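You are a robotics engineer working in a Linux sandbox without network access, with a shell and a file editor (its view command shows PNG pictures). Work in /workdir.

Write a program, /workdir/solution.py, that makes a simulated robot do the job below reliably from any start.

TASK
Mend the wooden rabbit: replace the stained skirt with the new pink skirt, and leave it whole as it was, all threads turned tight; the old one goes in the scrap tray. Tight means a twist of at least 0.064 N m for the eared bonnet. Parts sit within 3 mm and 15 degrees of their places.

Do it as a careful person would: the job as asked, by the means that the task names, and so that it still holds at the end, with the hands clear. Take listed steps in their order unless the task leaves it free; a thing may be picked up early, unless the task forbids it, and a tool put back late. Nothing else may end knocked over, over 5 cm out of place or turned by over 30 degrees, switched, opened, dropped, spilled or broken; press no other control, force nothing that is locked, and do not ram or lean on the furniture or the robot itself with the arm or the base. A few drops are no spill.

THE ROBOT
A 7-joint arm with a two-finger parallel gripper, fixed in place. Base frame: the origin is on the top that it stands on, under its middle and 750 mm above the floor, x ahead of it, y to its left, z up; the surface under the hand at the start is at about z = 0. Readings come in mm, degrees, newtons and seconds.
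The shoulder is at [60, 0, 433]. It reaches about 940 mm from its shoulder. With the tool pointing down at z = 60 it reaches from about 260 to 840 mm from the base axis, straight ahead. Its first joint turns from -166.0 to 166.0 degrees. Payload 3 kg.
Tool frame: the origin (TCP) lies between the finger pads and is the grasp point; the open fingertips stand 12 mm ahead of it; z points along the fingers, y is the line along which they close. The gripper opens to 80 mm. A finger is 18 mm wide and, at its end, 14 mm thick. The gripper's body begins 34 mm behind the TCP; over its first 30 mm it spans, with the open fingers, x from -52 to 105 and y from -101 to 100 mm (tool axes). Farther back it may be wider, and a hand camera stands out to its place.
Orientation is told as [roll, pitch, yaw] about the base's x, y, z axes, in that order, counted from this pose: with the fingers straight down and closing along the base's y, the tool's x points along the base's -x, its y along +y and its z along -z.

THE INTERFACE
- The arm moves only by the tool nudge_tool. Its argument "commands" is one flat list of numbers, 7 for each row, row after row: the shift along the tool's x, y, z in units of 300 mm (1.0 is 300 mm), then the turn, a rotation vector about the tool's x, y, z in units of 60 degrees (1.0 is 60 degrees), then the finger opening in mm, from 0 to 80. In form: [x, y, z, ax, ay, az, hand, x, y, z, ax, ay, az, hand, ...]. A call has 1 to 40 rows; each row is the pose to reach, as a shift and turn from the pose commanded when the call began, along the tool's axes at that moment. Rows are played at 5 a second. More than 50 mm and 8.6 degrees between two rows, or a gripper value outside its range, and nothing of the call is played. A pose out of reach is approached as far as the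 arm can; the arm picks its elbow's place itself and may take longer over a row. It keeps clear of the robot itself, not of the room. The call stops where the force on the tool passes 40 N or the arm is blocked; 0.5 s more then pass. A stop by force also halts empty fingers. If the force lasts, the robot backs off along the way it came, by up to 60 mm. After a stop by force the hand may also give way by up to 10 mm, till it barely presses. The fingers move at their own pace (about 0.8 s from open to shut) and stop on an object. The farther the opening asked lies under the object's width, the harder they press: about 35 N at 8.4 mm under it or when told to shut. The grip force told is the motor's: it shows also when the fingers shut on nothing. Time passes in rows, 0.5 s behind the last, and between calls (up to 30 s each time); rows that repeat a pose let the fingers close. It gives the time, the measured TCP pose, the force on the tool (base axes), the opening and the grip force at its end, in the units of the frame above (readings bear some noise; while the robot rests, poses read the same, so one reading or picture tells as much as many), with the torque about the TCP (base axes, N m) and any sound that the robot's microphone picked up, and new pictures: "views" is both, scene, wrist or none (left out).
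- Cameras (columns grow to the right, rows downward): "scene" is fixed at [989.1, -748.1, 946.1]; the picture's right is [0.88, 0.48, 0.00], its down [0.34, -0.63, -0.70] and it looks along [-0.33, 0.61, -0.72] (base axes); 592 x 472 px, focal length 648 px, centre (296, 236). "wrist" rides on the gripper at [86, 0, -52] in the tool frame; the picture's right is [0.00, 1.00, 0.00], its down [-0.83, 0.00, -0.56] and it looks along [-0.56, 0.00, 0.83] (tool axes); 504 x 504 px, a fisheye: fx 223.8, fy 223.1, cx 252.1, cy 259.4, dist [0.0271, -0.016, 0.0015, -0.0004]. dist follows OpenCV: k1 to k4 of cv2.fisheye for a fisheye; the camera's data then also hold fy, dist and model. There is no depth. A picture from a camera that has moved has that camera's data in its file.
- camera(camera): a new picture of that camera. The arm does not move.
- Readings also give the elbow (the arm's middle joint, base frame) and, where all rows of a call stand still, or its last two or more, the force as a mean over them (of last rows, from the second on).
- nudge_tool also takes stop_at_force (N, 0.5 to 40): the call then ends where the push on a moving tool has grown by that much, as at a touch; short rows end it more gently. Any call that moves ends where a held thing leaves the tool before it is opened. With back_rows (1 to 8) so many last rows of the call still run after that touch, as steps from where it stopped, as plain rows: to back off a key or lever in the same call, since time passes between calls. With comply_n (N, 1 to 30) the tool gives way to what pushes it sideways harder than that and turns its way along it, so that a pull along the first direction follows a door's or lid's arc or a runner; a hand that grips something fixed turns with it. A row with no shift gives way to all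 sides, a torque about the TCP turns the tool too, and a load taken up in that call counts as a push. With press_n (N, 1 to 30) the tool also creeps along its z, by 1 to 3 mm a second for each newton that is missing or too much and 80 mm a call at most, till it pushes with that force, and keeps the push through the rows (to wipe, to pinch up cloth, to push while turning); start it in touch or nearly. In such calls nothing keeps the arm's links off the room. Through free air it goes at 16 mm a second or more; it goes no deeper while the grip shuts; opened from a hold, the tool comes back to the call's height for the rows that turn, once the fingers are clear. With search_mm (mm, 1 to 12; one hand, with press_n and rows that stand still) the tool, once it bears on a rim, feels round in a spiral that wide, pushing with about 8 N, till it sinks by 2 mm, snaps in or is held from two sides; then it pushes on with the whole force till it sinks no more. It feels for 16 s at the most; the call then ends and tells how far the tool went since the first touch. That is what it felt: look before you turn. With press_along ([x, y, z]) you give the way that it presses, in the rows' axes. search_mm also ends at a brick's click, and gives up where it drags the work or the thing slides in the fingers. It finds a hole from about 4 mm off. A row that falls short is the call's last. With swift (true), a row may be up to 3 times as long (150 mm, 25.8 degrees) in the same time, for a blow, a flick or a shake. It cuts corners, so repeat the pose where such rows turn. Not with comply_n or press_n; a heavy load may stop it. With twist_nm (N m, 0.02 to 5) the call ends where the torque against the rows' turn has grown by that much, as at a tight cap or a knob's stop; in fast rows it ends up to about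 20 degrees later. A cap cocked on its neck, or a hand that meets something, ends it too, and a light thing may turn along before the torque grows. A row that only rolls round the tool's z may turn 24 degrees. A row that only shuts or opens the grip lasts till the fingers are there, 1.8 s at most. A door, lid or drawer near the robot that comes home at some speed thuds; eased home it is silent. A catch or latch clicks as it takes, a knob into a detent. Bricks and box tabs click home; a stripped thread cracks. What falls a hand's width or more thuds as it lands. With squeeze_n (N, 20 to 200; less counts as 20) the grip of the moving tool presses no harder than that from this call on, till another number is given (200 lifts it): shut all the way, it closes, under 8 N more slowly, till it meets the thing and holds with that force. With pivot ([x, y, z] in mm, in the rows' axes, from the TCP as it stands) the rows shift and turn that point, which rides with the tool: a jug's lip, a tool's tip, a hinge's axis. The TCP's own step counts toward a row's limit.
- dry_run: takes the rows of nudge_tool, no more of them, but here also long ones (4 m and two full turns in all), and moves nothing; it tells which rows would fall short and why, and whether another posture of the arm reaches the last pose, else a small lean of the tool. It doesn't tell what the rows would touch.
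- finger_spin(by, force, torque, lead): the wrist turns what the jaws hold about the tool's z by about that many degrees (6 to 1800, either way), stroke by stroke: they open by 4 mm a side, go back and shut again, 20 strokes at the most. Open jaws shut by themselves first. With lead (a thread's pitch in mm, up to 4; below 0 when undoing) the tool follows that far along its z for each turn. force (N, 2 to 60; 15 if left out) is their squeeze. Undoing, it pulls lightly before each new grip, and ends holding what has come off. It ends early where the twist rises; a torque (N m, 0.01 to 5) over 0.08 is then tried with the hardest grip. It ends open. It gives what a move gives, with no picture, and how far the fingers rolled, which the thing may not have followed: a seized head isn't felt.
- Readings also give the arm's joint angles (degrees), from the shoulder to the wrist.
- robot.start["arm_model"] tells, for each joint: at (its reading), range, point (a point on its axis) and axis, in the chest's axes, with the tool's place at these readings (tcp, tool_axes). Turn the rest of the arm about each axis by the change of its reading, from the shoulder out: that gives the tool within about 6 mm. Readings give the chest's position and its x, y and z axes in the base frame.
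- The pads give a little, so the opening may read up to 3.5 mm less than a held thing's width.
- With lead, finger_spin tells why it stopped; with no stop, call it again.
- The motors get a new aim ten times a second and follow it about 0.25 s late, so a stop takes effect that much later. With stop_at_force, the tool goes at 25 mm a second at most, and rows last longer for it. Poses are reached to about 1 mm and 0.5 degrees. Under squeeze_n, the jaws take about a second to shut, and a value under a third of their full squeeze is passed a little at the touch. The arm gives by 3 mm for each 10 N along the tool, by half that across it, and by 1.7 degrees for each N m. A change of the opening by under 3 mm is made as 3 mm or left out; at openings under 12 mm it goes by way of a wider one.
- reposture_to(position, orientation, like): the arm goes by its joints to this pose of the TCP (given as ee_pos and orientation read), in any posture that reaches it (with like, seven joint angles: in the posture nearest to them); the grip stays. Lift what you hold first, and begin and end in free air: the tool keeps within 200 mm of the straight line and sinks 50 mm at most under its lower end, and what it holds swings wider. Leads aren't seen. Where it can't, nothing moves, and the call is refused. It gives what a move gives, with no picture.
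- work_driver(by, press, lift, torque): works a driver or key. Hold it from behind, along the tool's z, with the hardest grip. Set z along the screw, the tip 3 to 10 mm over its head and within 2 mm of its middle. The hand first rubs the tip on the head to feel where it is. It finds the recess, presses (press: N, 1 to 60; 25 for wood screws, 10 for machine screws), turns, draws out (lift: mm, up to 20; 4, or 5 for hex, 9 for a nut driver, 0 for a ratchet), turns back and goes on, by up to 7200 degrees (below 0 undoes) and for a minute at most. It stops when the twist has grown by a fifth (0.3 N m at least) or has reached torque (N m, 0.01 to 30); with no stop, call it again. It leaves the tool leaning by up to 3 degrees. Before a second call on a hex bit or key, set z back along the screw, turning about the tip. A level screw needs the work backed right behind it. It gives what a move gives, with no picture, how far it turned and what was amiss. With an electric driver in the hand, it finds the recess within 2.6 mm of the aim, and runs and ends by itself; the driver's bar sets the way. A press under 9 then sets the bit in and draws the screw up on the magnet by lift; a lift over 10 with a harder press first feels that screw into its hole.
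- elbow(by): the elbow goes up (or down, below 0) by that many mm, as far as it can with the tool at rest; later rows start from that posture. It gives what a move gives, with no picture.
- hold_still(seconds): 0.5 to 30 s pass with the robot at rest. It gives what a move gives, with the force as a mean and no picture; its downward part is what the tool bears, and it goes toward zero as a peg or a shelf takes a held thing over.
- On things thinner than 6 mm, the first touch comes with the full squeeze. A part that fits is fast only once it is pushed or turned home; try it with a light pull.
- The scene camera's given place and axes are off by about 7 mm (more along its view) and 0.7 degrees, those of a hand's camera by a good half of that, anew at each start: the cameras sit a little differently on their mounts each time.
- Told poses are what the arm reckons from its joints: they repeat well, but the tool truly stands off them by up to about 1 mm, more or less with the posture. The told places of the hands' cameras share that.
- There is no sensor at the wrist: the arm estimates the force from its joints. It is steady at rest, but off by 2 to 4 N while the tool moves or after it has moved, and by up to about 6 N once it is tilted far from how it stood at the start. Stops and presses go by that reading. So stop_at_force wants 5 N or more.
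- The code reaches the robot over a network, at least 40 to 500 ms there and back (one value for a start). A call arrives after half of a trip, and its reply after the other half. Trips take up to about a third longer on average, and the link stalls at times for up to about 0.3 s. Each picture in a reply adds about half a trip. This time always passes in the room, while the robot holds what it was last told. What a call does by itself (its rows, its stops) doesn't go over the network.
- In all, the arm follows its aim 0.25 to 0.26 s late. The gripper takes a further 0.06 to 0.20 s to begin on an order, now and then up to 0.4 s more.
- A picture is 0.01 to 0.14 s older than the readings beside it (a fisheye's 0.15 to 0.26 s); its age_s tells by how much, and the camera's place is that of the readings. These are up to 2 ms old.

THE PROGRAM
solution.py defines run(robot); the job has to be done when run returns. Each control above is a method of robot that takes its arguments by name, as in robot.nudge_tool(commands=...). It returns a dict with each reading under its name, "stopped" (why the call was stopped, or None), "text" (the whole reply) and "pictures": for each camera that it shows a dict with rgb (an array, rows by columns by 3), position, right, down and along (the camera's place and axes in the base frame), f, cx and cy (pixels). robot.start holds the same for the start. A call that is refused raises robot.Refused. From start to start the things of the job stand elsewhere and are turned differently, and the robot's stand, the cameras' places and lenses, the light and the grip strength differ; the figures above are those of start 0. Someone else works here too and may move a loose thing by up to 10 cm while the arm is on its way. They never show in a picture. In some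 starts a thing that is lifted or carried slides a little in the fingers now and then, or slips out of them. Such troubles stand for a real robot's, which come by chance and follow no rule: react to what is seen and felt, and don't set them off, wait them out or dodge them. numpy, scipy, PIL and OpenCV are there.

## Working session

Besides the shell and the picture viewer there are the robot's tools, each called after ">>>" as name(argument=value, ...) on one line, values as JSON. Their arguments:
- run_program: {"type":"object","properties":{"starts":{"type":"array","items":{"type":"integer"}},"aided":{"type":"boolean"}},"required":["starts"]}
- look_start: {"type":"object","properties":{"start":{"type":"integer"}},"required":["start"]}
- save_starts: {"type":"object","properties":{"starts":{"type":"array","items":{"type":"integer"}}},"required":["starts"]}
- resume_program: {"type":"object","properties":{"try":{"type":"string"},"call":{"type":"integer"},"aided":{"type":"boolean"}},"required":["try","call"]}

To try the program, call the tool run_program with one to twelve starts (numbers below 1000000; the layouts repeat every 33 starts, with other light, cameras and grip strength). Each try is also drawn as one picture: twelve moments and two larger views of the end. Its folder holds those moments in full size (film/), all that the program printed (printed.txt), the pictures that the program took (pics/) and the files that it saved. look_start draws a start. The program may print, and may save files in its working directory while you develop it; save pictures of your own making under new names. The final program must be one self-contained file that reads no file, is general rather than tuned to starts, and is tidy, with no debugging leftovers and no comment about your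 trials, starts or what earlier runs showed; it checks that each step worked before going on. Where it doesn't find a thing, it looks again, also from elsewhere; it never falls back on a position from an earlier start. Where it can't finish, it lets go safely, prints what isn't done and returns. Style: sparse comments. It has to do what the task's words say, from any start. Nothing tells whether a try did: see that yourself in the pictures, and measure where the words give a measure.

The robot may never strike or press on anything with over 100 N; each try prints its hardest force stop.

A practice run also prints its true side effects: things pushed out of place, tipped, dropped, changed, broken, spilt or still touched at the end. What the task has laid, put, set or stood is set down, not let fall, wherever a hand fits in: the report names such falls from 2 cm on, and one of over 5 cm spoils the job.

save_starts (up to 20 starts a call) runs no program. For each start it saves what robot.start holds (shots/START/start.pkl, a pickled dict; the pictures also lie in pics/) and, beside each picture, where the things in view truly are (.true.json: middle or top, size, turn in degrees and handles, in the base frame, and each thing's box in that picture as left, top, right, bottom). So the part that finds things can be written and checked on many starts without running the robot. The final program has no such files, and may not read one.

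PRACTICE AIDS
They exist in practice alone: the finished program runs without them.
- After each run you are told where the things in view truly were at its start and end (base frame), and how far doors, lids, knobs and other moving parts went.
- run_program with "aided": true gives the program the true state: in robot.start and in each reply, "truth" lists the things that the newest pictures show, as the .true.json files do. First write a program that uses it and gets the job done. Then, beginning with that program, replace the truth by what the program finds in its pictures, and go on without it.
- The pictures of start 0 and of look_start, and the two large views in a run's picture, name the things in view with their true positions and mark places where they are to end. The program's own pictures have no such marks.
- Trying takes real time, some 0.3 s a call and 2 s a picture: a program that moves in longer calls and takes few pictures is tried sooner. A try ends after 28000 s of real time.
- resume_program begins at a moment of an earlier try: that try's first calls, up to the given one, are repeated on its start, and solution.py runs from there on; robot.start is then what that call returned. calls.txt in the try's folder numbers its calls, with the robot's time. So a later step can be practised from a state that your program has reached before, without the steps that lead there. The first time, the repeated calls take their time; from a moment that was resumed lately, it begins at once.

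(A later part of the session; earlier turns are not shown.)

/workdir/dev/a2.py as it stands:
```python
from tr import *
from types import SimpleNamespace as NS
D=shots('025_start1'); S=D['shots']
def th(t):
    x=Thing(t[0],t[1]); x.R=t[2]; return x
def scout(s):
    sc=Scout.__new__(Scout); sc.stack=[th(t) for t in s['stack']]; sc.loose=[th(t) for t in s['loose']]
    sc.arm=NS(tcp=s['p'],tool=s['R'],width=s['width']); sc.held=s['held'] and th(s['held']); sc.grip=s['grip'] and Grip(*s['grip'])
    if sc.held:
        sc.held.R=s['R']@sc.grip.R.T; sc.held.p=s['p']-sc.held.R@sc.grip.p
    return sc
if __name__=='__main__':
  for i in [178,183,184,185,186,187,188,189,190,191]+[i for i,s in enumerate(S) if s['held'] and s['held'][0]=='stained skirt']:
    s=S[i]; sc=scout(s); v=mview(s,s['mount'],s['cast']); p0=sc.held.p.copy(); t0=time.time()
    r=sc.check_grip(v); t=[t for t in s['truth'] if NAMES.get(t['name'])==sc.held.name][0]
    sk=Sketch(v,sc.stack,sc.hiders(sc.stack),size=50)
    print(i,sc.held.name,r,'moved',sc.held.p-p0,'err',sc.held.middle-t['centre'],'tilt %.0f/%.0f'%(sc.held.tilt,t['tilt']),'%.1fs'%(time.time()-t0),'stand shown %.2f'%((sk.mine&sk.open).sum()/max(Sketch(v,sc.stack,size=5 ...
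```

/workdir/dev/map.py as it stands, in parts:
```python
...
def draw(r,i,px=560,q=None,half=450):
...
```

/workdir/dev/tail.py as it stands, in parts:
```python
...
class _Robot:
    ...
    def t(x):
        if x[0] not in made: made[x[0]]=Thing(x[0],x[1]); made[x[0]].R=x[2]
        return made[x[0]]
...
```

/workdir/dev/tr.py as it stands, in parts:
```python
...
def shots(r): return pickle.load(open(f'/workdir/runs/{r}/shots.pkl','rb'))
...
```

```bash
cd /workdir; for f in dev/mk.sh dev/tail.py dev/throw.py dev/plan.py dev/seq.sh dev/lg.sh dev/around.sh dev/b6.py dev/map.py; do echo "== $f"; cat $f; done; ls dev runs | tail -80 | tr '\n' ' '
```

```text
== dev/mk.sh
#!/bin/bash
# mk.sh [final | extra.py ...]
cd /workdir; if [ "$1" = final ]; then cat src/*.py > solution.py; else cat src/*.py dev/tail.py "$@" > solution.py; fi; python -m py_compile solution.py; rm -rf __pycache__
== dev/tail.py


# ======== DEV ========
import pickle as _pk, sys as _sys, time as _time, traceback as _tb
np.set_printoptions(precision=1,suppress=True,linewidth=200)
_N={'rabbit stand':'stand','pink skirt':'pink skirt','stained skirt':'stained skirt','blue bodice':'bodice','ruff collar':'collar','wooden rabbit head':'head','eared bonnet':'bonnet'}
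_LOG=open('log.txt','w'); _SHOTS=[]; _S={'truth':{}, 'job':None,'t':0}
def _log(*a): print('%5.0f'%_S['t'],*a,file=_LOG,flush=True)
def _note(reply):
    _S['t']=reply.get('time',_S['t'])
    if reply.get('pictures'):
        _S['truth']={}
        for t in reply.get('truth') or []:
            n=_N.get(t['name'])
            if n:
                f=t['yaw']-90; off={'bodice':4.0,'head':3.7}.get(n,0)
                _S['truth'][n]=(at(np.array(t['centre'])-off*ray(f)*(t['tilt']<15),t['foot_top_z'][0]),f,t['tilt'],np.array(t['centre']))
def _err(th):
    t=_S['truth'].get(th.name)
    if not t: return '%s at %s f%.0f'%(th.name,th.p,th.facing)
    return '%s at %s err %s f %.0f df %.0f tilt %.0f/%.0f'%(th.name,np.round(th.p).astype(int),at(th.middle,th.p[2])-t[0] if t[2]<15 else th.middle-t[3],t[1],wrap(th.facing-t[1]),th.tilt,t[2])
class _Robot:
    def __init__(s,r): s.r=r; s.start=r.start; s.Refused=r.Refused; s.n=0
    def __getattr__(s,k):
        def f(**kw):
            try: r=getattr(s.r,k)(**kw)
            except s.r.Refused as e: s.n+=1; _log('    #%d REFUSED'%s.n,k,str(e)[:200],np.round(_S['job'].arm.q),np.round(kw.get('like',0))); raise
            s.n+=1; _note(r)
            extra=[l for l in r['text'].split('\n') if any(w in l for w in ('sound','out of reach','heard'))]
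            if k in('nudge_tool','reposture_to'):
                _log('    #%d'%s.n,k[:5],len(kw.get('commands',[]))//7,'f%d'%kw['stop_at_force'] if 'stop_at_force' in kw else '',r['ee_pos'],'F',r['force'],'Tz',r['ft_torque'][2],'w',r['width'],np.round(r['joint angles']).astype(int),(r['stopped'] or '').replace('the force on the tool changed','FSTOP|').split('|')[0][:70],*extra)
            if k=='camera':
                j=_S['job']; _SHOTS.append(dict(n=s.n,p=j.arm.tcp,R=j.arm.tool,q=j.arm.q,width=j.arm.width,pictures=r['pictures'],truth=r.get('truth'),mount=j.arm.mount.copy(),cast=j.arm.cast,stack=[t.copy() for t in j.stack],loose=[t.copy() for t in j.loose],held=j.held and j.held.copy(),grip=j.grip))
                _log('    #%d picture %d'%(s.n,len(_SHOTS)-1))
            return r
        return f
_match=Scout.match
def _match2(self,views,group,play,*a,**k):
    sc,tr=_match(self,views,group,play,*a,**k)
    if not _S.get('quiet'): _log('  match%d %.2f mv %s'%(len(views),sc,tr[0].p-group[0].p),_err(tr[0]))
    _S['best']=max(_S.get('best',0),sc)
    return sc,tr
def _quiet(name,tell):
    f=getattr(Scout,name)
    def g(self,*a,**k):
        old=_S.get('quiet'); _S['quiet']=True; _S['best']=0; c=_time.process_time()
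        try: r=f(self,*a,**k)
        finally: _S['quiet']=old
        _log('  %s %.2f %.0fs'%(name,_S['best'],_time.process_time()-c),_err(tell(self,r,a))); return r
    setattr(Scout,name,g)
_quiet('check_grip',lambda s,r,a:s.held); _quiet('lying',lambda s,r,a:r[1]); _quiet('seated',lambda s,r,a:r[1]); _quiet('locate',lambda s,r,a:a[0][0])
Scout.match=_match2
_search=search
def search(views,group,*a,**k):
    r=_search(views,group,*a,**k); _log('  search %.2f'%r,_err(group[0])); return r
def _wrap(cls,name):
    f=getattr(cls,name)
    def g(self,*a,**k):
        _log(name.upper(),*[x.name for x in a if isinstance(x,Thing)],'held' if self.held else '',self.held.name if self.held else '','cpu %.0f'%_time.process_time())
        try: return f(self,*a,**k)
        except Trouble as e: _log('TROUBLE in',name,repr(e)); raise
    setattr(cls,name,g)
for _n in ('survey','take_off','park','scrap','fetch','put_on','recover','thread','find','tighten','inspect','give_up'):
    if hasattr(Job,_n): _wrap(Job,_n)
_go=Scout.go
def _go2(self,ways):
    if not ways: _log('  no ways')
    w=_go(self,ways); _log('  went way %d of %d cost %.1f heading %.0f dip %.0f dq %s'%([x is w for x in ways].index(True),len(ways),w.cost,bearing(ahead(w.R[0])),np.degrees(np.arctan2(-w.R[0][2,2],w.R[0][2,0])),np.round(self.arm.q-w.q[0]).astype(int))); return w
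Scout.go=_go2
_init=Job.__init__
def _init2(self,robot):
    _S['job']=self
    if _RESUME:
        D=_pk.load(open('/workdir/runs/%s/shots.pkl'%_RESUME[0],'rb')); now=robot.start; robot.start=_S['start']=D['start']; robot.n=_RESUME[1]
    _init(self,robot)
    if _RESUME:
        self.arm.read(now if 'joint angles' in now else robot.r.hold_still(seconds=0.5)); _unpack(self,D,_RESUME[1])
Job.__init__=_init2
_run=run
def run(robot):
    _note(robot.start)
    try: _run(_Robot(robot))
    finally:
        j=_S['job']; _pk.dump(dict(shots=[{k:([(t.name,t.p,t.R) for t in v] if k in('stack','loose') else (v and (v.name,v.p,v.R)) if k=='held' else (v and (v.p,v.R)) if k=='grip' else v) for k,v in s.items()} for s in _SHOTS],room=(j.room.grid,j.room.heights,j.room.inland>0),start=_S.get('start',robot.start),states=_STATES),open('shots.pkl','wb'))
        _log('END cpu %.0f'%_time.process_time())
TRIES=8
_STATES=[]; _RESUME=None; _HOOK=None
_FLAGS=('turns','upset','fit_grip','scrapped','tight','unchecked')
def _pack(j):
    t=lambda x:(x.name,x.p.copy(),x.R.copy())
    return dict(n=j.robot.n,stack=[t(x) for x in j.stack],loose=[t(x) for x in j.loose],held=j.held and t(j.held),grip=j.grip and (j.grip.p,j.grip.R),
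        lost=[t(x) for x in j.lost],wrong=j.wrong and j.wrong.name,flags={k:getattr(j,k) for k in _FLAGS},arm=(j.arm.opening,j.arm.least,j.arm.mount.copy(),j.arm.p,j.arm.R))
def _unpack(j,D,n):
    s=[s for s in D['states'] if s['n']==n][0]; made={}
    def t(x):
        if x[0] not in made: made[x[0]]=Thing(x[0],x[1]); made[x[0]].R=x[2]
        return made[x[0]]
    j.stack=[t(x) for x in s['stack']]; j.loose=[t(x) for x in s['loose']]; j.held=s['held'] and t(s['held']); j.lost=[t(x) for x in s['lost']]
    j.grip=s['grip'] and Grip(*s['grip']); j.wrong=made.get(s['wrong']); j.__dict__.update(s['flags'])
    j.arm.opening,j.arm.least,j.arm.mount,j.arm.p,j.arm.R=s['arm']
    j.room.grid=D['room'][0]; j.room.set(D['room'][1],D['room'][2])
_step=Job.step
def _step2(self):
    _STATES.append(_pack(self)); _log('  step at call',self.robot.n)
    if _HOOK:
        r=_HOOK(self)
        if r is not None: return r
    return _step(self)
Job.step=_step2
== dev/throw.py
import os as _os
_START=int(_os.getcwd().split('start')[-1]) if 'start' in _os.getcwd() else -1
_CAP=2300
def _HOOK(j):
    if _S['t']>_CAP: _log('TIME CAP'); print('TIME CAP'); return False
    todo=_PLAN.get(_START,[])
    if j.held and not j.upset and not j.lost and j.fit_grip and j.held.name in todo and j.held.name==j.next_part():
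        name=j.held.name; todo.remove(name); arm=j.arm; _log('DROP',name)
        if name=='stained skirt': j.go(j.parking_ways(j.held,j.grip))
        dip=np.degrees(np.arctan2(-arm.R[2,2],arm.R[2,0])); best=None
        try: arm.move(at(arm.p,130),turn(arm.R[:,1]*(55 if dip>60 else -58))@arm.R)
        except Trouble: pass
        arm.least=-1; arm.fingers(80); j.track(); j.lost.append(j.held); j.held=None; j.upset=True; return True
== dev/plan.py
_PLAN={0:['head'],12:['bodice','collar'],13:['pink skirt'],16:['bonnet'],18:['stained skirt','head']}
== dev/seq.sh
#!/bin/bash
for r in "$@"; do echo "== $r"; grep -E "^ *[0-9]+ [A-Z]" /workdir/runs/$r/log.txt | sed 's/  */ /g; s/ cpu.*//; s/held //; s/Trouble(.//; s/TROUBLE in/!!/; s/the force on the tool passed its limit/FORCE/; s/ (the read.*//; s/stained skirt/old/; s/pink skirt/pink/' | grep -v "THREAD\|RECOVER" | cut -c1-48 | tr '\n' ';' | cut -c1-${N:-1100}; echo; done
== dev/lg.sh
#!/bin/bash
# lg.sh run t0 t1 [all]: the log between two times
awk -v a=$2 -v b=$3 '$1>=a && $1<=b' /workdir/runs/$1/log.txt | if [ -z "$4" ]; then grep -v "^ *[0-9]* *#[0-9]* \(nudge\|repos\|picture\)\|step at"; else cat; fi | sed 's/  */ /g; s/\[ /[/g; s/ \]/]/g' | cut -c1-150 | head -${N:-50}
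== dev/around.sh
#!/bin/bash
# around.sh run pattern before after [count]
grep -m${5:-1} -B${3:-10} -A${4:-10} "$2" /workdir/runs/$1/log.txt | sed 's/the force on the tool changed.*/FSTOP/; s/; the commanded.*//; s/{.stop_at_force.: \([0-9]*\)}/f\1/' | cut -c1-190
== dev/b6.py
from a2 import *
def bench(r,i):
    D=shots(r); s=D['shots'][i]; sc=scout(s)
    arm=Arm.__new__(Arm); arm.kin=Kinematics(D['start']); arm.q=s['q']; arm.tcp=s['p']; arm.tool=s['R']; arm.least=-1
    room=Room(np.zeros(3),np.array(D['start']['pictures']['scene']['position'])); room.grid=D['room'][0]; room.set(D['room'][1],D['room'][2])
    sc.arm,sc.room,sc.planner=arm,room,Planner(arm,room); return sc,D['shots']
if __name__=='__main__':
  for r,idx in (('025_start1',(20,21,22)),('032_start7',(32,33,34))):
    sc,S=bench(r,idx[-1]); V=[mview(S[i],S[i]['mount'],S[i]['cast']) for i in idx]
    rough=sc.named('head'); t0=time.time(); s,h=sc.lying(V,rough); print(s,h.middle,h.tilt,time.time()-t0)
    c=sc.room.cells(h.middle); print(sc.room.heights[c[0]-8:c[0]+9:2,c[1]-8:c[1]+13:2].astype(int))
    t0=time.time(); W=sc.free_ways(h,sc.besides(h)); print(len(W),time.time()-t0,[(round(w.cost,1),round(w.choice[0].cost,1),round(bearing(ahead(w.R[0]))),round(np.degrees(np.arctan2(-w.R[0][2,2],w.R[0][2,0])))) for w in W[:4]])
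== dev/map.py
from b6 import *
def draw(r,i,px=560,q=None,half=450):
    sc,S=bench(r,i); room=sc.room; c=room.grid[100,100]
    H=room.heights; im=np.zeros(H.shape+(3,),np.uint8); im[:]=(60,60,60); im[room.inland>0]=(90,140,190)
    im[H>0]=np.clip(np.dstack([H*0+40,H*0+40,100+H*0.6])[H>0],0,255)
    k=px/H.shape[0]; im=cv2.resize(im,(px,px),interpolation=cv2.INTER_NEAREST)
    P=lambda p:(int(((p[1]-room.grid[0,0,1])/5+.5)*k),int(((p[0]-room.grid[0,0,0])/5+.5)*k))
    for t in sc.things:
        cv2.circle(im,P(t.middle),int(t.radius/5*k),(255,255,255),1); cv2.putText(im,t.name[:4],P(t.middle),0,0.35,(255,255,0),1)
    for t in S[i]['truth'] or []:
        if 'centre' in t: cv2.circle(im,P(t['centre']),2,(0,255,0),-1)
    cv2.circle(im,P((0,0)),int(125/5*k),(200,200,200),1)
    if q is not None:
        C,R=sc.arm.kin.spheres(np.array([q],float),76)
        for c,rad in zip(C[0],R):
            if c[2]-rad<130: cv2.circle(im,P(c),int(rad/5*k),(0,255,255),1)
    return im[::-1,::-1].copy()
if __name__=='__main__':
    out(np.hstack([draw('034_start8',55,q=[40,34,-34,139,70,58,0])]),'m')
throw.py tr.py vz.py x1.py x2.py  runs: 003_start0 004_start0 005_start0 006_start0 007_start0 008_start0 009_start0 010_start0 011_start0 012_start0 013_start12 013_start30 014_start0 015_start0 016_start0 016_start30 017_start1 017_start10 017_start11 017_start12 017_start13 017_start15 017_start16 017_start18 017_start20 017_start25 017_start7 017_start8 018_start0 018_start10 018_start11 018_start12 018_start15 018_start25 018_start30 018_start8 019_start30 019_start8 020_start30 020_start8 021_start0 022_start1 022_start2 022_start3 022_start4 022_start5 022_start6 023_start4 024_start0 024_start2 024_start3 024_start6 025_start1 026_start7 027_start7 028_start7 029_start7 030_start7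 031_start7 032_start7 033_start7 034_start0 034_start10 034_start11 034_start12 034_start13 034_start15 034_start16 034_start18 034_start2 034_start30 034_start4 034_start8 
```

```bash
cd /workdir; N=1500 dev/seq.sh 034_start8 034_start11 034_start12 034_start13 034_start15 034_start16 034_start18
```

```text
== 034_start8
 0 SURVEY; 38 TAKE_OFF bonnet; 164 PARK bonnet; 223 INSPECT; 243 TAKE_OFF head; 273 PARK head; 309 TAKE_OFF collar; 337 PARK collar; 373 TAKE_OFF bodice; 405 PARK bodice; 445 TAKE_OFF old; 480 SCRAP old; 514 FETCH pink; 546 PARK pink; 575 FETCH pink; 599 PARK pink; 638 FETCH pink; 651 !! fetch the pink is not where it was'); 658 FIND pink; 700 !! find FORCE at 40 N; 708 FIND pink; 747 !! find FORCE at 40 N; 755 FIND pink; 797 FETCH pink; 824 !! fetch Slip('the part slipped in the fing; 835 FIND pink; 875 FETCH pink; 899 !! fetch Slip('the part slipped in the fing; 909 FIND pink; 946 FETCH pink; 975 !! fetch Slip('the part slipped in the fing; 985 FIND pink; 1021 FETCH pink; 1021 !! fetch the arm finds no clear way'); 1035 FETCH pink; 1035 !! fetch the arm finds no clear way'); 1035 GIVE_UP; 1040 END;

== 034_start11
 0 SURVEY; 30 TAKE_OFF bonnet; 143 PARK bonnet; 192 INSPECT; 208 TAKE_OFF head; 238 PARK head; 282 TAKE_OFF collar; 306 PARK collar; 331 TAKE_OFF bodice; 356 PARK bodice; 388 TAKE_OFF old; 420 SCRAP old; 449 FETCH pink; 472 PUT_ON pink; 520 FETCH bodice; 542 PUT_ON bodice; 581 FETCH collar; 602 PUT_ON collar; 635 FETCH head; 656 PUT_ON head; 720 INSPECT; 737 FETCH bonnet; 762 PUT_ON bonnet; 878 INSPECT; 897 TIGHTEN; 930 INSPECT; 949 TAKE_OFF bonnet; 949 !! take_off the arm finds no clear way'); 957 TAKE_OFF bonnet; 957 !! take_off the arm finds no clear way'); 961 TAKE_OFF bonnet; 961 !! take_off the arm finds no clear way'); 965 TAKE_OFF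 bonnet; 965 !! take_off the arm finds no clear way'); 970 TAKE_OFF bonnet; 970 !! take_off the arm finds no clear way'); 974 TAKE_OFF bonnet; 974 !! take_off the arm finds no clear way'); 978 TAKE_OFF bonnet; 978 !! take_off the arm finds no clear way'); 983 TAKE_OFF bonnet; 983 !! take_off the arm finds no clear way'); 983 GIVE_UP; 987 END;

== 034_start12
 0 SURVEY; 38 TAKE_OFF bonnet; 161 PARK bonnet; 200 INSPECT; 219 TAKE_OFF head; 251 PARK head; 291 TAKE_OFF collar; 324 PARK collar; 364 TAKE_OFF bodice; 398 PARK bodice; 436 TAKE_OFF old; 475 SCRAP old; 480 !! scrap Slip('the part slipped in the fing; 483 FIND old; 576 !! find the old is not in sight'); 586 FIND old; 678 !! find the old is not in sight'); 688 FIND old; 777 !! find the old is not in sight'); 788 FIND old; 875 !! find the old is not in sight'); 888 FIND old; 974 !! find the old is not in sight'); 986 FIND old; 1078 !! find the old is not in sight'); 1088 FIND old; 1175 !! find the old is not in sight'); 1175 GIVE_UP; 1188 END;

== 034_start13
 0 SURVEY; 34 TAKE_OFF bonnet; 142 PARK bonnet; 173 INSPECT; 192 TAKE_OFF head; 221 PARK head; 256 TAKE_OFF collar; 281 PARK collar; 307 FIND collar; 337 TAKE_OFF bodice; 366 PARK bodice; 396 TAKE_OFF old; 430 SCRAP old; 462 FETCH pink; 482 !! fetch Slip('the part slipped in the fing; 491 DROP pink; 499 !! recover a pose was out of reach'); 504 FIND pink; 543 !! find the pink is not in sight'); 546 FIND pink; 579 !! find the pink is not in sight'); 583 FIND pink; 618 !! find the pink is not in sight'); 622 FIND pink; 655 !! find the pink is not in sight'); 659 FIND pink; 694 !! find the pink is not in sight'); 698 FIND pink; 732 !! find the pink is not in sight'); 732 GIVE_UP; 736 END;

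== 034_start15
 0 SURVEY; 37 TAKE_OFF bonnet; 168 PARK bonnet; 220 INSPECT; 241 TAKE_OFF head; 275 PARK head; 314 TAKE_OFF collar; 344 PARK collar; 380 FIND collar; 417 TAKE_OFF bodice; 449 PARK bodice; 490 TAKE_OFF old; 525 SCRAP old; 562 FETCH pink; 572 !! fetch the pink is not where it was'); 579 FIND pink; 630 FETCH pink; 658 !! fetch Slip('the part slipped in the fing; 669 FIND pink; 689 !! find FORCE at 40 N; 696 FIND pink; 714 !! find FORCE at 50 N; 720 FIND pink; 736 !! find FORCE at 40 N; 741 FIND pink; 758 !! find FORCE at 40 N; 764 FIND pink; 780 !! find FORCE at 40 N; 785 FIND pink; 801 !! find FORCE at 44 N; 801 GIVE_UP; 807 END;

== 034_start16
 0 SURVEY; 29 TAKE_OFF bonnet; 139 PARK bonnet; 169 INSPECT; 187 TAKE_OFF head; 217 PARK head; 266 TAKE_OFF collar; 294 PARK collar; 317 FIND collar; 347 TAKE_OFF bodice; 377 PARK bodice; 404 TAKE_OFF old; 434 SCRAP old; 462 FETCH pink; 485 PUT_ON pink; 531 FETCH bodice; 552 PUT_ON bodice; 592 FETCH collar; 613 PUT_ON collar; 649 FETCH head; 673 PUT_ON head; 736 INSPECT; 753 FETCH bonnet; 779 DROP bonnet; 789 FIND bonnet; 874 !! find FORCE at 40 N; 883 FIND bonnet; 917 !! find FORCE at 86 N; 925 FIND bonnet; 1014 !! find the bonnet is not in sight'); 1031 FIND bonnet; 1123 !! find FORCE at 40 N; 1132 FIND bonnet; 1220 !! find the bonnet is not in sight'); 1235 FIND bonnet; 1265 !! find FORCE at 40 N; 1273 FIND bonnet; 1358 !! find FORCE at 40 N; 1366 FIND bonnet; 1457 !! find the bonnet is not in sight'); 1457 GIVE_UP; 1473 END;

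== 034_start18
 0 SURVEY; 34 TAKE_OFF bonnet; 148 PARK bonnet; 186 INSPECT; 201 TAKE_OFF head; 230 PARK head; 294 TAKE_OFF collar; 323 PARK collar; 360 FIND collar; 391 TAKE_OFF bodice; 420 PARK bodice; 449 TAKE_OFF old; 481 DROP old; 498 !! recover a pose was out of reach'); 502 !! recover a pose was out of reach'); 506 !! recover a pose was out of reach'); 509 !! recover a pose was out of reach'); 513 !! recover a pose was out of reach'); 516 !! recover a pose was out of reach'); 520 !! recover a pose was out of reach'); 524 !! recover a pose was out of reach'); 524 GIVE_UP; 529 END;
```

```bash
cd /workdir; echo 11; N=40 dev/lg.sh 034_start11 875 958; echo; echo 8; N=60 dev/lg.sh 034_start8 510 660
```

```text
11
 878 INSPECT cpu 67
 884 went way 83 of 597 cost -1.1 heading -90 dip 105 dq [0 0 0 0 0 0 0]
 890 went way 99 of 597 cost -5.1 heading 90 dip 60 dq [-1 0 1 0 0 0 0]
 892 went way 353 of 597 cost -4.8 heading 60 dip 60 dq [2 0 -2 0 0 0 0]
 896 went way 298 of 597 cost -6.5 heading -0 dip 40 dq [2 0 -2 0 0 0 0]
 897 locate 1.25 1s stand at [27 -264 0] err [0.4 -0.3 0.] f -157 df -1 tilt 0/0
 897 seated 1.34 1s stand at [27 -264 0] err [0.4 -0.3 0.4] f -157 df -1 tilt 0/0
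 897 seated 1.26 1s bodice at [28 -264 72] err [-0.1 -0.5 0.1] f -158 df -1 tilt 0/0
 897 seated 1.35 1s bonnet at [27 -265 162] err [-0.1 -0.5 0.9] f -117 df 0 tilt 0/0
 897 TIGHTEN cpu 72
 908 went way 0 of 4 cost 5.2 heading -27 dip 90 dq [1 0 -1 0 1 0 -1]
 910 locate 1.47 0s stand at [26 -264 0] err [-0.9 -0.3 0.] f -157 df -1 tilt 0/0
 915 locate 1.35 0s stand at [26 -264 0] err [-1.1 -0.1 0.] f -157 df -1 tilt 0/0
 930 INSPECT cpu 73
 936 went way 81 of 596 cost -1.2 heading -90 dip 105 dq [0 0 0 0 0 0 0]
 941 went way 97 of 596 cost -5.1 heading 90 dip 60 dq [0 0 0 0 0 0 0]
 944 went way 357 of 596 cost -4.8 heading 60 dip 60 dq [1 0 -1 0 0 0 0]
 948 went way 298 of 596 cost -6.5 heading -0 dip 40 dq [2 0 -2 0 0 0 0]
 949 locate 1.24 1s stand at [27 -264 0] err [0.7 -0.1 0.] f -166 df 0 tilt 0/0
 949 seated 1.33 1s stand at [27 -264 0] err [0.7 -0.1 0.3] f -166 df -1 tilt 0/0
 949 seated 1.25 1s bodice at [27 -264 72] err [-0. 0.2 0.4] f -168 df 0 tilt 0/0
 949 seated 1.29 1s bonnet at [26 -264 162] err [0.5 -0.5 0.6] f -167 df 177 tilt 0/0
 949 TAKE_OFF bonnet cpu 78
 949 TROUBLE in take_off Trouble('the arm finds no clear way')
 949 RECOVER cpu 80
 957 TAKE_OFF bonnet cpu 80
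 957 TROUBLE in take_off Trouble('the arm finds no clear way')
 957 RECOVER cpu 82

8
 514 locate 1.38 0s stained skirt at [584 -26 4] err [0.7 -0.6 0.] f -105 df -1 tilt 0/0
 514 FETCH pink skirt cpu 39
 523 went way 0 of 120 cost 3.2 heading 133 dip 90 dq [-4 -1 4 -1 -4 1 5]
 526 locate 1.62 0s pink skirt at [261 161 0] err [0. 0.7 -0.] f -24 df 22 tilt 0/0
 533 locate 1.58 0s pink skirt at [262 160 0] err [1.1 0.2 0.] f -24 df 22 tilt 0/0
 546 PARK held pink skirt cpu 40
 547 check_grip 1.30 0s pink skirt at [262 162 129] err [1.4 -0.6 -0.8] f -24 df 21 tilt 5/0
 553 went way 0 of 290 cost 2.7 heading 165 dip 95 dq [-3 0 6 -2 -12 0 14]
 554 check_grip 1.29 3s pink skirt at [290 133 128] err [2.5 -0. 2.4] f 8 df 21 tilt 0/5
 575 locate 1.61 0s pink skirt at [289 133 0] err [0.8 1. 0.] f 8 df 21 tilt 0/0
 575 FETCH pink skirt cpu 45
 577 went way 0 of 162 cost 1.7 heading 179 dip 90 dq [0 0 0 0 0 0 0]
 579 locate 1.64 0s pink skirt at [288 134 0] err [0.4 1.5 0.] f 8 df 21 tilt 0/0
 586 locate 1.52 0s pink skirt at [290 133 0] err [1.8 0.9 0.] f 8 df 21 tilt 0/0
 599 PARK held pink skirt cpu 46
 600 check_grip 1.27 3s pink skirt at [288 134 128] err [2. 1.1 0.1] f 8 df 19 tilt 5/0
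 600 #296 REFUSED nudge_tool row 3 steps farther than a row can; nothing moved [47. 19. -25. 150. -149. -15. -186.] 0
 619 went way 0 of 2 cost 13.8 heading -45 dip 95 dq [2 0 -2 0 1 0 0]
 620 check_grip 1.41 0s pink skirt at [258 194 128] err [-1.8 1.2 2.3] f -216 df 20 tilt 0/5
 638 locate 1.56 0s pink skirt at [260 193 0] err [-0.9 0.1 0.] f -215 df 19 tilt 0/0
 638 FETCH pink skirt cpu 51
 649 went way 0 of 4 cost 9.4 heading 89 dip 33 dq [2 -2 -1 0 0 2 1]
 651 TROUBLE in fetch Trouble('the pink skirt is not where it was')
 651 RECOVER cpu 51
 658 FIND pink skirt cpu 51
```

```bash
cd /workdir; N=70 dev/lg.sh 034_start8 790 900 all | cut -c1-130; cat runs/034_start8/*.txt 2>/dev/null | grep -i "side effect\|moved\|pushed" | head
```

```text
 790 #399 picture 67
 794 #400 repos 0 [483.0, 8.3, 114.2] F [1.3, -0.9, -1.4] Tz 0.1 w 76.3 [8 25 -10 140 55 34 4] 
 795 #401 repos 0 [415.2, 71.0, 77.9] F [1.5, -2.4, -0.1] Tz 0.17 w 76.3 [6 30 -3 142 56 40 10] 
 795 went way 175 of 391 cost -3.9 heading 120 dip 55 dq [0 0 0 0 0 0 0]
 797 #403 picture 68
 797 lying 1.38 2s pink skirt at [313 250 0] err [0.8 1.4 0.] f -215 df -153 tilt 0/0
 797 step at call 403
 797 FETCH pink skirt cpu 63
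 805 #404 repos 0 [427.5, 44.4, 143.7] F [0.5, -1.8, -0.7] Tz -0.03 w 76.3 [-8 16 11 148 9 34 -34] 
 807 #405 repos 0 [312.5, 249.7, 150.5] F [0.1, -2.0, -0.4] Tz 0.02 w 76.3 [0 15 34 160 -45 12 -77] 
 807 went way 0 of 5 cost 8.6 heading -26 dip 90 dq [0 0 0 0 0 0 0]
 808 #406 nudge 1 [313.0, 249.5, 150.3] F [0.2, -1.9, -0.2] Tz 0.03 w 76.3 [0 15 34 159 -45 12 -77] 
 809 #408 picture 69
 809 locate 1.53 0s pink skirt at [311 250 0] err [-0.8 0.6 0.] f -215 df -153 tilt 0/0
 811 #409 nudge 1 [311.7, 249.8, 150.1] F [1.3, -1.7, -0.8] Tz 0.04 w 76.3 [0 15 34 160 -45 12 -77] 
 814 #410 nudge 10 f7 [311.8, 250.2, 104.2] F [0.1, -1.8, 0.0] Tz 0.01 w 76.3 [14 25 16 153 -66 7 -59] 
 815 #412 picture 70
 815 locate 1.48 0s pink skirt at [311 250 0] err [-0.9 1. 0.] f -215 df -153 tilt 0/0
 816 #413 nudge 1 [311.7, 250.1, 104.3] F [0.4, -1.9, -0.5] Tz -0.04 w 76.3 [14 24 16 153 -66 7 -59] 
 819 #414 nudge 11 f7 [311.7, 250.3, 51.9] F [0.1, -1.0, -1.4] Tz -0.03 w 76.3 [25 36 5 144 -86 3 -39] 
 820 #415 nudge 2 f5 [311.9, 250.0, 49.0] F [0.6, -2.0, -0.9] Tz -0.02 w 76.3 [26 36 4 144 -87 3 -38] 
 822 #416 nudge 1 [311.9, 250.1, 49.5] F [0.7, -1.7, 1.0] Tz 0.01 w 40.0 [26 36 4 144 -86 3 -38] 
 824 #417 nudge 7 f7 [311.6, 250.1, 62.4] F [-0.4, -2.2, 3.0] Tz 0.0 w 0.0 [24 33 6 146 -82 3 -43] stopped in row 4: FSTOP
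 824 TROUBLE in fetch Slip('the part slipped in the fingers')
 824 step at call 417
 824 RECOVER held pink skirt cpu 67
 828 #419 nudge 1 [311.6, 250.0, 62.0] F [-0.7, -1.3, -0.8] Tz 0.0 w 66.1 [24 34 6 146 -82 3 -43] 
 835 #420 nudge 31 f9 [311.2, 250.4, 214.9] F [0.0, -0.1, -1.4] Tz -0.03 w 66.1 [-14 -9 64 164 22 22 -124] 
 835 step at call 420
 835 FIND pink skirt cpu 67
 837 #421 repos 0 [332.2, 238.2, 375.6] F [-0.1, -1.3, 0.6] Tz 0.05 w 66.1 [14 -33 28 156 18 55 -123] 
 837 went way 353 of 573 cost -3.3 heading -30 dip 90 dq [3 1 -2 0 -2 -1 1]
 838 #423 picture 71
 842 #424 repos 0 [275.1, 231.6, 311.2] F [1.0, -2.7, 0.5] Tz -0.01 w 66.1 [-14 -10 48 146 27 82 -66] 
 844 #425 repos 0 [298.3, 369.1, 339.6] F [0.8, -1.3, 0.7] Tz -0.02 w 66.1 [-49 -40 92 122 41 95 -9] 
 844 went way 388 of 573 cost -5.3 heading -150 dip 60 dq [0 2 1 0 -1 -1 1]
 845 #427 picture 72
 849 #428 repos 0 [386.5, 120.6, 336.0] F [0.9, -0.4, -0.2] Tz 0.08 w 66.1 [-47 -28 51 151 51 79 32] 
 849 went way 164 of 573 cost -5.2 heading 120 dip 55 dq [0 0 0 0 0 0 0]
 850 #430 picture 73
 850 match3 1.43 mv [-0.8 -0.4 0.] stand at [331 -31 0] err [-0.3 -1.1 0.] f -104 df -2 tilt 0/0
 850 seated 0.00 0s pink skirt at [331 -31 24] err [18.6 -281.2 23.8] f -218 df -149 tilt 0/0
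 854 #431 repos 0 [384.7, 120.1, 125.6] F [1.2, -0.5, 0.5] Tz 0.21 w 66.1 [-10 25 13 145 52 51 15] 
 854 went way 23 of 395 cost -3.5 heading 120 dip 40 dq [0 0 0 0 0 0 0]
 855 #433 picture 74
 858 #434 repos 0 [317.8, 114.2, 134.0] F [2.3, -2.3, 0.2] Tz 0.03 w 66.1 [-7 19 23 151 2 47 -37] 
 861 #435 repos 0 [325.6, 123.7, 149.4] F [-0.4, -1.7, -0.3] Tz 0.02 w 66.1 [-3 12 34 158 -49 43 -88] 
 862 #436 repos 0 [390.9, 246.7, 117.6] F [0.4, -1.4, -0.6] Tz -0.06 w 66.1 [-12 30 37 145 -63 20 -98] 
 862 went way 208 of 395 cost -4.2 heading 0 dip 90 dq [1 0 -1 0 0 0 0]
 864 #438 picture 75
 868 #439 repos 0 [312.0, 198.3, 98.5] F [0.7, -0.7, -0.5] Tz -0.04 w 66.1 [13 24 8 155 -80 3 11] 
 868 went way 305 of 395 cost -4.1 heading -90 dip 90 dq [0 0 0 0 0 0 0]
 869 #441 picture 76
 871 #442 repos 0 [430.0, 67.5, 120.3] F [-1.1, -1.3, 0.0] Tz 0.01 w 66.1 [7 20 -2 151 -77 13 15] 
 874 #443 repos 0 [360.7, 82.2, 82.1] F [0.4, -2.7, 0.2] Tz -0.04 w 66.1 [-18 30 25 147 -15 36 22] 
 874 went way 371 of 395 cost -3.2 heading 180 dip 60 dq [0 0 0 0 0 0 0]
 875 #445 picture 77
 875 lying 1.28 2s pink skirt at [312 251 0] err [-0.1 0.6 0.] f -218 df -157 tilt 0/0
 875 step at call 445
 875 FETCH pink skirt cpu 72
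 882 #446 repos 0 [314.4, 250.2, 150.6] F [0.6, -2.1, -0.5] Tz -0.01 w 66.1 [-3 17 39 152 17 31 23] 
 882 went way 0 of 9 cost 6.1 heading 176 dip 65 dq [0 0 0 0 1 0 0]
 883 #447 nudge 1 [314.2, 250.2, 150.5] F [0.4, -2.0, -0.7] Tz -0.01 w 76.2 [-3 18 39 152 17 31 23] 
 884 #449 picture 78
 884 locate 1.49 0s pink skirt at [312 250 0] err [0.5 0.4 -0.] f -218 df -157 tilt 0/0
 886 #450 nudge 1 [315.0, 249.5, 150.5] F [0.6, -1.9, 0.1] Tz -0.08 w 76.2 [-3 17 38 152 16 31 24] 
 889 #451 nudge 10 f7 [314.8, 250.2, 104.1] F [1.0, -2.5, 0.2] Tz 0.02 w 76.2 [2 27 32 150 11 24 26] 
 890 #453 picture 79
 890 locate 1.49 0s pink skirt at [313 251 0] err [0.5 0.6 -0.] f -218 df -157 tilt 0/0
 892 #454 nudge 1 [315.0, 250.1, 104.2] F [0.7, -1.6, 0.6] Tz 0.08 w 76.2 [2 27 32 150 10 24 26] 
  600     #296 REFUSED nudge_tool row 3 steps farther than a row can; nothing moved [  47.   19.  -25.  150. -149.  -15. -186.] 0
```

```bash
cd /workdir; N=30 dev/lg.sh 034_start12 466 490 all | cut -c1-140; echo; N=40 dev/lg.sh 034_start15 556 690 | cut -c1-140; ls runs/034_start12 runs/034_start12/film | head -40 | tr '\n' ' '
```

```text
 472 #203 nudge 35 f7 [718.5, -28.5, 216.7] F [-0.2, 0.1, 0.3] Tz 0.16 w 54.8 [-28 52 13 85 56 82 44] 
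 473 #204 nudge 1 [718.5, -28.4, 216.5] F [-0.1, 0.0, 0.3] Tz 0.17 w 54.8 [-28 52 13 85 56 82 44] 
 475 #205 nudge 7 [716.1, -98.0, 216.0] F [0.0, 1.1, 0.7] Tz 0.41 w 54.8 [-32 56 11 76 53 88 45] 
 475 step at call 205
 475 SCRAP held stained skirt cpu 43
 476 #207 picture 35
 476 check_grip 1.47 0s stained skirt at [716 -98 195] err [0.4 -0.9 -1.1] f -2 df -0 tilt 1/0
 480 #208 nudge 18 [725.2, -70.8, 229.2] F [-0.4, -0.7, 0.3] Tz 0.21 w 0.0 [-30 56 12 76 53 88 45] stopped in row 5: the held thing left the
 480 TROUBLE in scrap Slip('the part slipped in the fingers')
 480 step at call 208
 480 RECOVER held stained skirt cpu 44
 483 #210 nudge 1 [725.2, -71.1, 229.4] F [-0.4, -0.9, 0.6] Tz 0.19 w 66.1 [-30 56 12 76 53 88 45] 
 483 step at call 210
 483 FIND stained skirt cpu 44
 485 #211 repos 0 [654.6, -167.9, 340.3] F [-0.5, 0.3, 2.6] Tz -0.09 w 66.1 [-18 32 -5 85 20 88 32] 
 485 went way 16 of 506 cost -4.0 heading 120 dip 60 dq [0 0 0 0 0 0 0]
 487 #213 picture 36
 490 #214 repos 0 [645.5, -96.6, 317.7] F [-1.9, -2.4, 0.6] Tz -0.17 w 66.1 [-18 23 13 103 -18 70 -19] 

 562 locate 1.21 0s stained skirt at [360 324 4] err [0.1 -0.3 0.] f -13 df -2 tilt 0/0
 562 FETCH pink skirt cpu 58
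 569 went way 0 of 15 cost 8.4 heading -107 dip 65 dq [0 0 0 0 0 0 0]
 572 TROUBLE in fetch Trouble('the pink skirt is not where it was')
 572 RECOVER cpu 61
 579 FIND pink skirt cpu 61
 584 went way 12 of 407 cost -3.7 heading -60 dip 55 dq [-1 0 1 0 0 0 0]
 588 went way 116 of 407 cost -6.1 heading 150 dip 55 dq [-3 0 3 0 1 0 0]
 592 went way 2 of 407 cost -5.2 heading -150 dip 55 dq [-3 0 3 0 0 0 0]
 593 match3 1.49 mv [-0.9 -0.1 0.] stand at [267 187 0] err [-0.6 -0. 0.] f -37 df -1 tilt 0/0
 593 seated 0.00 0s pink skirt at [267 187 19] err [121.2 -37.8 18.9] f -112 df 115 tilt 0/0
 596 went way 311 of 521 cost -3.6 heading 180 dip 40 dq [-2 0 1 0 -1 0 1]
 604 went way 370 of 521 cost -4.6 heading 90 dip 90 dq [1 0 -1 0 -1 1 1]
 610 went way 213 of 521 cost -4.2 heading 0 dip 90 dq [1 0 -3 -1 8 0 -10]
 615 #295 REFUSED reposture_to it found no way there; nothing moved [46. 22. -26. 140. 116. 51. 32.] [47. 45. -32. 158. 90. 71. -21.]
 615 #296 REFUSED reposture_to it found no way there; nothing moved [46. 22. -26. 140. 116. 51. 32.] [47. 45. -32. 158. 90. 71. -21.]
 618 #298 REFUSED reposture_to it found no way there; nothing moved [45. 33. -28. 149. 103. 60. 6.] [47. 45. -32. 158. 90. 71. -21.]
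 618 #299 REFUSED reposture_to it found no way there; nothing moved [45. 33. -28. 149. 103. 60. 6.] [10. 36. -4. 158. 79. 48. -19.]
 620 #301 REFUSED reposture_to it found no way there; nothing moved [28. 35. -16. 154. 91. 54. -7.] [10. 36. -4. 158. 79. 48. -19.]
 621 #303 REFUSED reposture_to it found no way there; nothing moved [17. 35. -9. 156. 84. 50. -13.] [10. 36. -4. 158. 79. 48. -19.]
 621 #304 REFUSED reposture_to it found no way there; nothing moved [17. 35. -9. 156. 84. 50. -13.] [9. 36. -4. 158. 79. 48. -19.]
 621 #305 REFUSED reposture_to it found no way there; nothing moved [17. 35. -9. 156. 84. 50. -13.] [9. 36. -4. 158. 79. 48. -19.]
 621 #306 REFUSED reposture_to it found no way there; nothing moved [17. 35. -9. 156. 84. 50. -13.] [9. 36. -4. 158. 79. 48. -19.]
 621 #307 REFUSED reposture_to it found no way there; nothing moved [17. 35. -9. 156. 84. 50. -13.] [4. 36. 0. 158. 77. 45. -18.]
 621 #308 REFUSED reposture_to it found no way there; nothing moved [17. 35. -9. 156. 84. 50. -13.] [4. 36. 0. 158. 77. 45. -18.]
 621 #309 REFUSED reposture_to it found no way there; nothing moved [17. 35. -9. 156. 84. 50. -13.] [4. 36. 0. 158. 77. 45. -18.]
 626 #311 REFUSED reposture_to it found no way there; nothing moved [3. 22. 5. 153. 74. 48. -15.] [-2. 36. 5. 159. 75. 42. -18.]
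 626 #312 REFUSED reposture_to it found no way there; nothing moved [3. 22. 5. 153. 74. 48. -15.] [-2. 36. 5. 159. 75. 42. -18.]
 626 #313 REFUSED reposture_to it found no way there; nothing moved [3. 22. 5. 153. 74. 48. -15.] [-2. 36. 5. 159. 75. 42. -18.]
 629 went way 185 of 521 cost -3.3 heading 120 dip 40 dq [-2 -1 1 0 -1 -1 0]
 630 lying 1.49 2s pink skirt at [145 225 0] err [-0.5 -0.2 -0.] f -112 df 103 tilt 0/0
 630 FETCH pink skirt cpu 67
 640 went way 0 of 13 cost 8.9 heading -104 dip 56 dq [1 0 0 0 0 0 0]
 642 locate 1.06 0s pink skirt at [146 225 0] err [-0.4 0.1 -0.] f -112 df 103 tilt 0/0
 648 locate 0.95 0s pink skirt at [146 225 0] err [-0.2 0.1 -0.] f -112 df 103 tilt 0/0
 658 TROUBLE in fetch Slip('the part slipped in the fingers')
 658 RECOVER held pink skirt cpu 70
 669 FIND pink skirt cpu 70
 672 went way 4 of 411 cost -3.8 heading -60 dip 55 dq [5 0 -4 0 -1 0 1]
 679 went way 143 of 411 cost -5.9 heading 150 dip 40 dq [-3 0 3 0 0 0 0]
runs/034_start12: calls.txt film film.png log.txt pics printed.txt shots.pkl solution.py  runs/034_start12/film: 00_0s.png 01_31s.png 02_80s.png 03_122s.png 04_181s.png 05_267s.png 06_416s.png 07_574s.png 08_748s.png 09_876s.png 10_1024s.png 11_1188s.png 
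```

```bash
cd /workdir; N=45 dev/lg.sh 034_start15 630 690 all | cut -c1-135; cat > /tmp/t.py <<'E'
import sys; sys.path.insert(0,'/workdir/dev')
from b6 import *
D=shots('034_start15')
for i,s in enumerate(D['shots']):
    if i>38:
        T={t['name']:t for t in s['truth'] or []}
        print(i,s['n'],[ (n[:8],np.round(T[n]['centre']).astype(int).tolist()) for n in ('rabbit stand','pink skirt') if n in T])
E
cd dev; python /tmp/t.py | head -20
```

```text
 630 #316 picture 52
 630 lying 1.49 2s pink skirt at [145 225 0] err [-0.5 -0.2 -0.] f -112 df 103 tilt 0/0
 630 step at call 316
 630 FETCH pink skirt cpu 67
 638 #317 repos 0 [354.4, 235.3, 233.9] F [0.6, 0.7, -0.1] Tz 0.08 w 76.0 [59 10 -37 144 50 69 -25] 
 640 #318 repos 0 [147.4, 227.7, 149.5] F [2.6, -0.5, 3.0] Tz -0.05 w 76.0 [97 11 -26 159 10 47 -17] 
 640 went way 0 of 13 cost 8.9 heading -104 dip 56 dq [1 0 0 0 0 0 0]
 641 #319 nudge 1 [147.6, 227.6, 149.6] F [2.5, -0.6, 3.1] Tz -0.05 w 76.0 [97 11 -26 159 10 47 -17] 
 642 #321 picture 53
 642 locate 1.06 0s pink skirt at [146 225 0] err [-0.4 0.1 -0.] f -112 df 103 tilt 0/0
 644 #322 nudge 1 [146.8, 227.9, 149.7] F [2.4, -1.2, 3.8] Tz -0.04 w 76.0 [97 11 -26 159 10 47 -17] 
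 647 #323 nudge 10 f7 [146.7, 228.6, 104.5] F [0.4, -2.2, 3.0] Tz -0.16 w 76.0 [96 22 -22 156 18 40 -23] 
 648 #325 picture 54
 648 locate 0.95 0s pink skirt at [146 225 0] err [-0.2 0.1 -0.] f -112 df 103 tilt 0/0
 650 #326 nudge 1 [146.8, 228.7, 104.6] F [0.5, -2.2, 3.0] Tz -0.16 w 76.0 [96 22 -22 156 18 40 -23] 
 653 #327 nudge 11 f7 [146.9, 228.5, 52.6] F [0.0, -2.9, 3.3] Tz 0.01 w 76.0 [91 33 -15 152 24 34 -28] 
 654 #328 nudge 2 f5 [146.7, 228.7, 49.2] F [1.5, -1.3, 3.2] Tz -0.04 w 76.0 [90 34 -15 152 24 33 -28] 
 657 #329 nudge 1 [147.1, 228.8, 50.4] F [0.8, -2.1, 6.5] Tz 0.01 w 41.0 [91 33 -15 152 24 34 -28] 
 658 #330 nudge 7 f7 [147.7, 228.6, 63.8] F [-1.8, -1.4, 2.4] Tz 0.19 w 0.0 [92 31 -17 153 24 35 -28] stopped in row 4: the held thing 
 658 TROUBLE in fetch Slip('the part slipped in the fingers')
 658 step at call 330
 658 RECOVER held pink skirt cpu 70
 662 #332 nudge 1 [147.5, 228.5, 63.6] F [-1.5, -1.9, 3.0] Tz 0.17 w 66.3 [92 31 -17 153 24 35 -28] 
 669 #333 nudge 31 f9 [148.1, 228.5, 217.1] F [-0.1, -2.3, 2.7] Tz 0.05 w 66.3 [95 -5 -28 160 -1 59 -9] 
 669 step at call 333
 669 FIND pink skirt cpu 70
 671 #334 repos 0 [157.8, 262.0, 246.5] F [0.9, -2.4, 1.9] Tz -0.02 w 66.3 [96 -8 -25 156 -7 62 -6] 
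 672 #335 repos 0 [68.0, 355.7, 336.2] F [-0.1, -3.2, 1.9] Tz 0.22 w 66.3 [106 -6 -10 139 -15 80 -17] 
 672 went way 4 of 411 cost -3.8 heading -60 dip 55 dq [5 0 -4 0 -1 0 1]
 674 #337 picture 55
 677 #338 repos 0 [255.2, 258.1, 316.1] F [-0.7, -0.2, 1.5] Tz -0.11 w 66.3 [71 -4 -22 140 5 83 2] 
 679 #339 repos 0 [364.8, 97.6, 314.0] F [-2.4, -0.6, 2.7] Tz -0.11 w 66.3 [29 -2 -26 142 24 85 21] 
 679 went way 143 of 411 cost -5.9 heading 150 dip 40 dq [-3 0 3 0 0 0 0]
 680 #341 picture 56
 683 #342 repos 0 [273.1, 301.8, 336.3] F [2.9, -1.0, 2.6] Tz 0.01 w 66.3 [50 -3 -1 135 11 81 14] 
 683 went way 81 of 411 cost -5.2 heading -150 dip 55 dq [1 0 -1 0 0 0 0]
 684 #344 picture 57
 684 match3 0.00 mv [5.1 -1.2 0.] stand at [272 186 0] err [-52.5 -9.2 0.] f -37 df 0 tilt 0/0
 684 seated 0.00 0s pink skirt at [267 187 22] err [129.4 -22. 22.2] f -104 df 95 tilt 0/0
 688 #345 repos 0 [335.7, 203.6, 227.8] F [2.6, 0.6, 0.3] Tz -0.04 w 66.3 [39 14 -11 136 19 76 12] 
 689 #346 repos 0 [298.0, 212.5, 146.0] F [2.2, 2.2, 8.6] Tz 0.17 w 66.3 [38 24 -7 139 27 66 7] the force on the tool passed its limit 
 689 TROUBLE in find Trouble('the force on the tool passed its limit at 40 N (the readings are from after the stop); the commanded pose
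 689 step at call 346
 689 RECOVER cpu 72
39 232 [('rabbit s', [269, 188, 86]), ('pink ski', [146, 225, 25])]
40 236 [('rabbit s', [269, 188, 86]), ('pink ski', [146, 225, 25])]
41 244 [('rabbit s', [268, 187, 86]), ('pink ski', [146, 225, 25])]
42 250 [('rabbit s', [268, 187, 86]), ('pink ski', [146, 225, 25])]
43 254 [('rabbit s', [268, 187, 86]), ('pink ski', [146, 225, 25])]
44 263 [('rabbit s', [268, 187, 86]), ('pink ski', [146, 225, 25])]
45 268 [('rabbit s', [268, 187, 86]), ('pink ski', [146, 225, 25])]
46 275 [('rabbit s', [268, 187, 86]), ('pink ski', [146, 225, 25])]
47 278 [('rabbit s', [268, 187, 86]), ('pink ski', [146, 225, 25])]
48 281 [('rabbit s', [268, 187, 86]), ('pink ski', [146, 225, 25])]
49 284 [('rabbit s', [268, 187, 86]), ('pink ski', [146, 225, 25])]
50 289 [('rabbit s', [268, 187, 86]), ('pink ski', [146, 225, 25])]
51 293 [('rabbit s', [268, 187, 86]), ('pink ski', [146, 225, 25])]
52 316 [('rabbit s', [326, 195, 86]), ('pink ski', [146, 225, 25])]
53 321 [('rabbit s', [325, 195, 86]), ('pink ski', [146, 225, 25])]
54 325 [('rabbit s', [325, 195, 86]), ('pink ski', [146, 225, 25])]
55 337 [('rabbit s', [325, 195, 86]), ('pink ski', [138, 209, 25])]
56 341 [('rabbit s', [325, 195, 86]), ('pink ski', [138, 209, 25])]
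57 344 [('rabbit s', [325, 195, 86]), ('pink ski', [138, 209, 25])]
58 352 [('rabbit s', [325, 195, 86]), ('pink ski', [138, 209, 25])]
```

```bash
cd /workdir; N=45 dev/lg.sh 034_start15 608 630 all | grep -v REFUSED | cut -c1-135; grep -m3 "search.*pink\|pink.*err" runs/034_start15/log.txt | cut -c1-120;  cat > /tmp/t.py <<'E'
import sys; sys.path.insert(0,'/workdir/dev')
from map import *
D=shots('034_start15')
print([ (i,np.round(t['centre'][:2]).astype(int).tolist()) for i,s in enumerate(D['shots'][:45]) for t in s['truth'] or [] if t['name']=='pink skirt' and i%4==0])
print([(n,np.round(p)) for n,p,R in D['shots'][44]['loose']])
a=draw('034_start15',44,q=D['shots'][44]['q']); b=cv2.resize(D['shots'][44]['pictures']['wrist']['rgb'][...,::-1],(560,560))
out(np.hstack([a,b]),'m')
E
cd dev; python /tmp/t.py | head -20
```

```text
 609 #290 repos 0 [176.0, 226.5, 121.2] F [1.4, -0.5, 3.0] Tz 0.1 w 76.0 [50 23 19 149 150 -11 81] 
 610 #291 repos 0 [223.4, 226.2, 118.1] F [0.4, -1.3, 3.3] Tz 0.22 w 76.0 [48 25 13 145 153 -12 86] 
 610 went way 213 of 521 cost -4.2 heading 0 dip 90 dq [1 0 -3 -1 8 0 -10]
 611 #293 picture 51
 615 #294 repos 0 [510.3, 238.8, 184.5] F [-0.9, 1.1, 1.8] Tz -0.26 w 76.0 [46 22 -26 140 116 51 32] 
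 618 #297 repos 0 [374.4, 170.6, 82.5] F [-1.2, -1.7, 0.7] Tz -0.12 w 76.0 [45 33 -28 149 103 60 6] 
 620 #300 repos 0 [294.5, 118.6, 54.1] F [0.4, 1.4, 2.8] Tz 0.15 w 76.0 [28 35 -16 154 91 54 -7] 
 621 #302 repos 0 [255.2, 103.7, 50.3] F [-0.1, 0.8, 0.1] Tz 0.01 w 76.0 [17 35 -9 156 84 50 -13] 
 626 #310 repos 0 [349.3, 142.7, 120.5] F [-1.3, -1.3, 2.0] Tz -0.33 w 76.0 [3 22 5 153 74 48 -15] 
 629 #314 repos 0 [234.5, 69.6, 70.9] F [0.6, 1.3, 2.3] Tz -0.08 w 76.0 [42 40 -35 158 81 69 -19] 
 629 went way 185 of 521 cost -3.3 heading 120 dip 40 dq [-2 -1 1 0 -1 -1 0]
 630 #316 picture 52
 630 lying 1.49 2s pink skirt at [145 225 0] err [-0.5 -0.2 -0.] f -112 df 103 tilt 0/0
 630 step at call 316
 630 FETCH pink skirt cpu 67
   37   search 0.46 pink skirt at [145 226   0] err [-1.  1.  0.] f -112 df 112 tilt 0/0
  593   seated 0.00 0s pink skirt at [267 187  19] err [121.2 -37.8  18.9] f -112 df 115 tilt 0/0
  630   lying 1.49 2s pink skirt at [145 225   0] err [-0.5 -0.2 -0. ] f -112 df 103 tilt 0/0
[(0, [146, 225]), (4, [146, 225]), (8, [146, 225]), (12, [146, 225]), (16, [146, 225]), (20, [146, 225]), (24, [146, 225]), (28, [146, 225]), (32, [146, 225]), (36, [146, 225]), (40, [146, 225]), (44, [146, 225])]
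[('pink skirt', array([145., 225.,   0.])), ('tray', array([342., 329.,   0.])), ('bonnet', array([473., 352.,   0.])), ('head', array([217., 291.,   0.])), ('collar', array([413., 261.,   0.])), ('bodice', array([321., 487.,   0.])), ('stained skirt', array([356., 325.,   4.]))]
```

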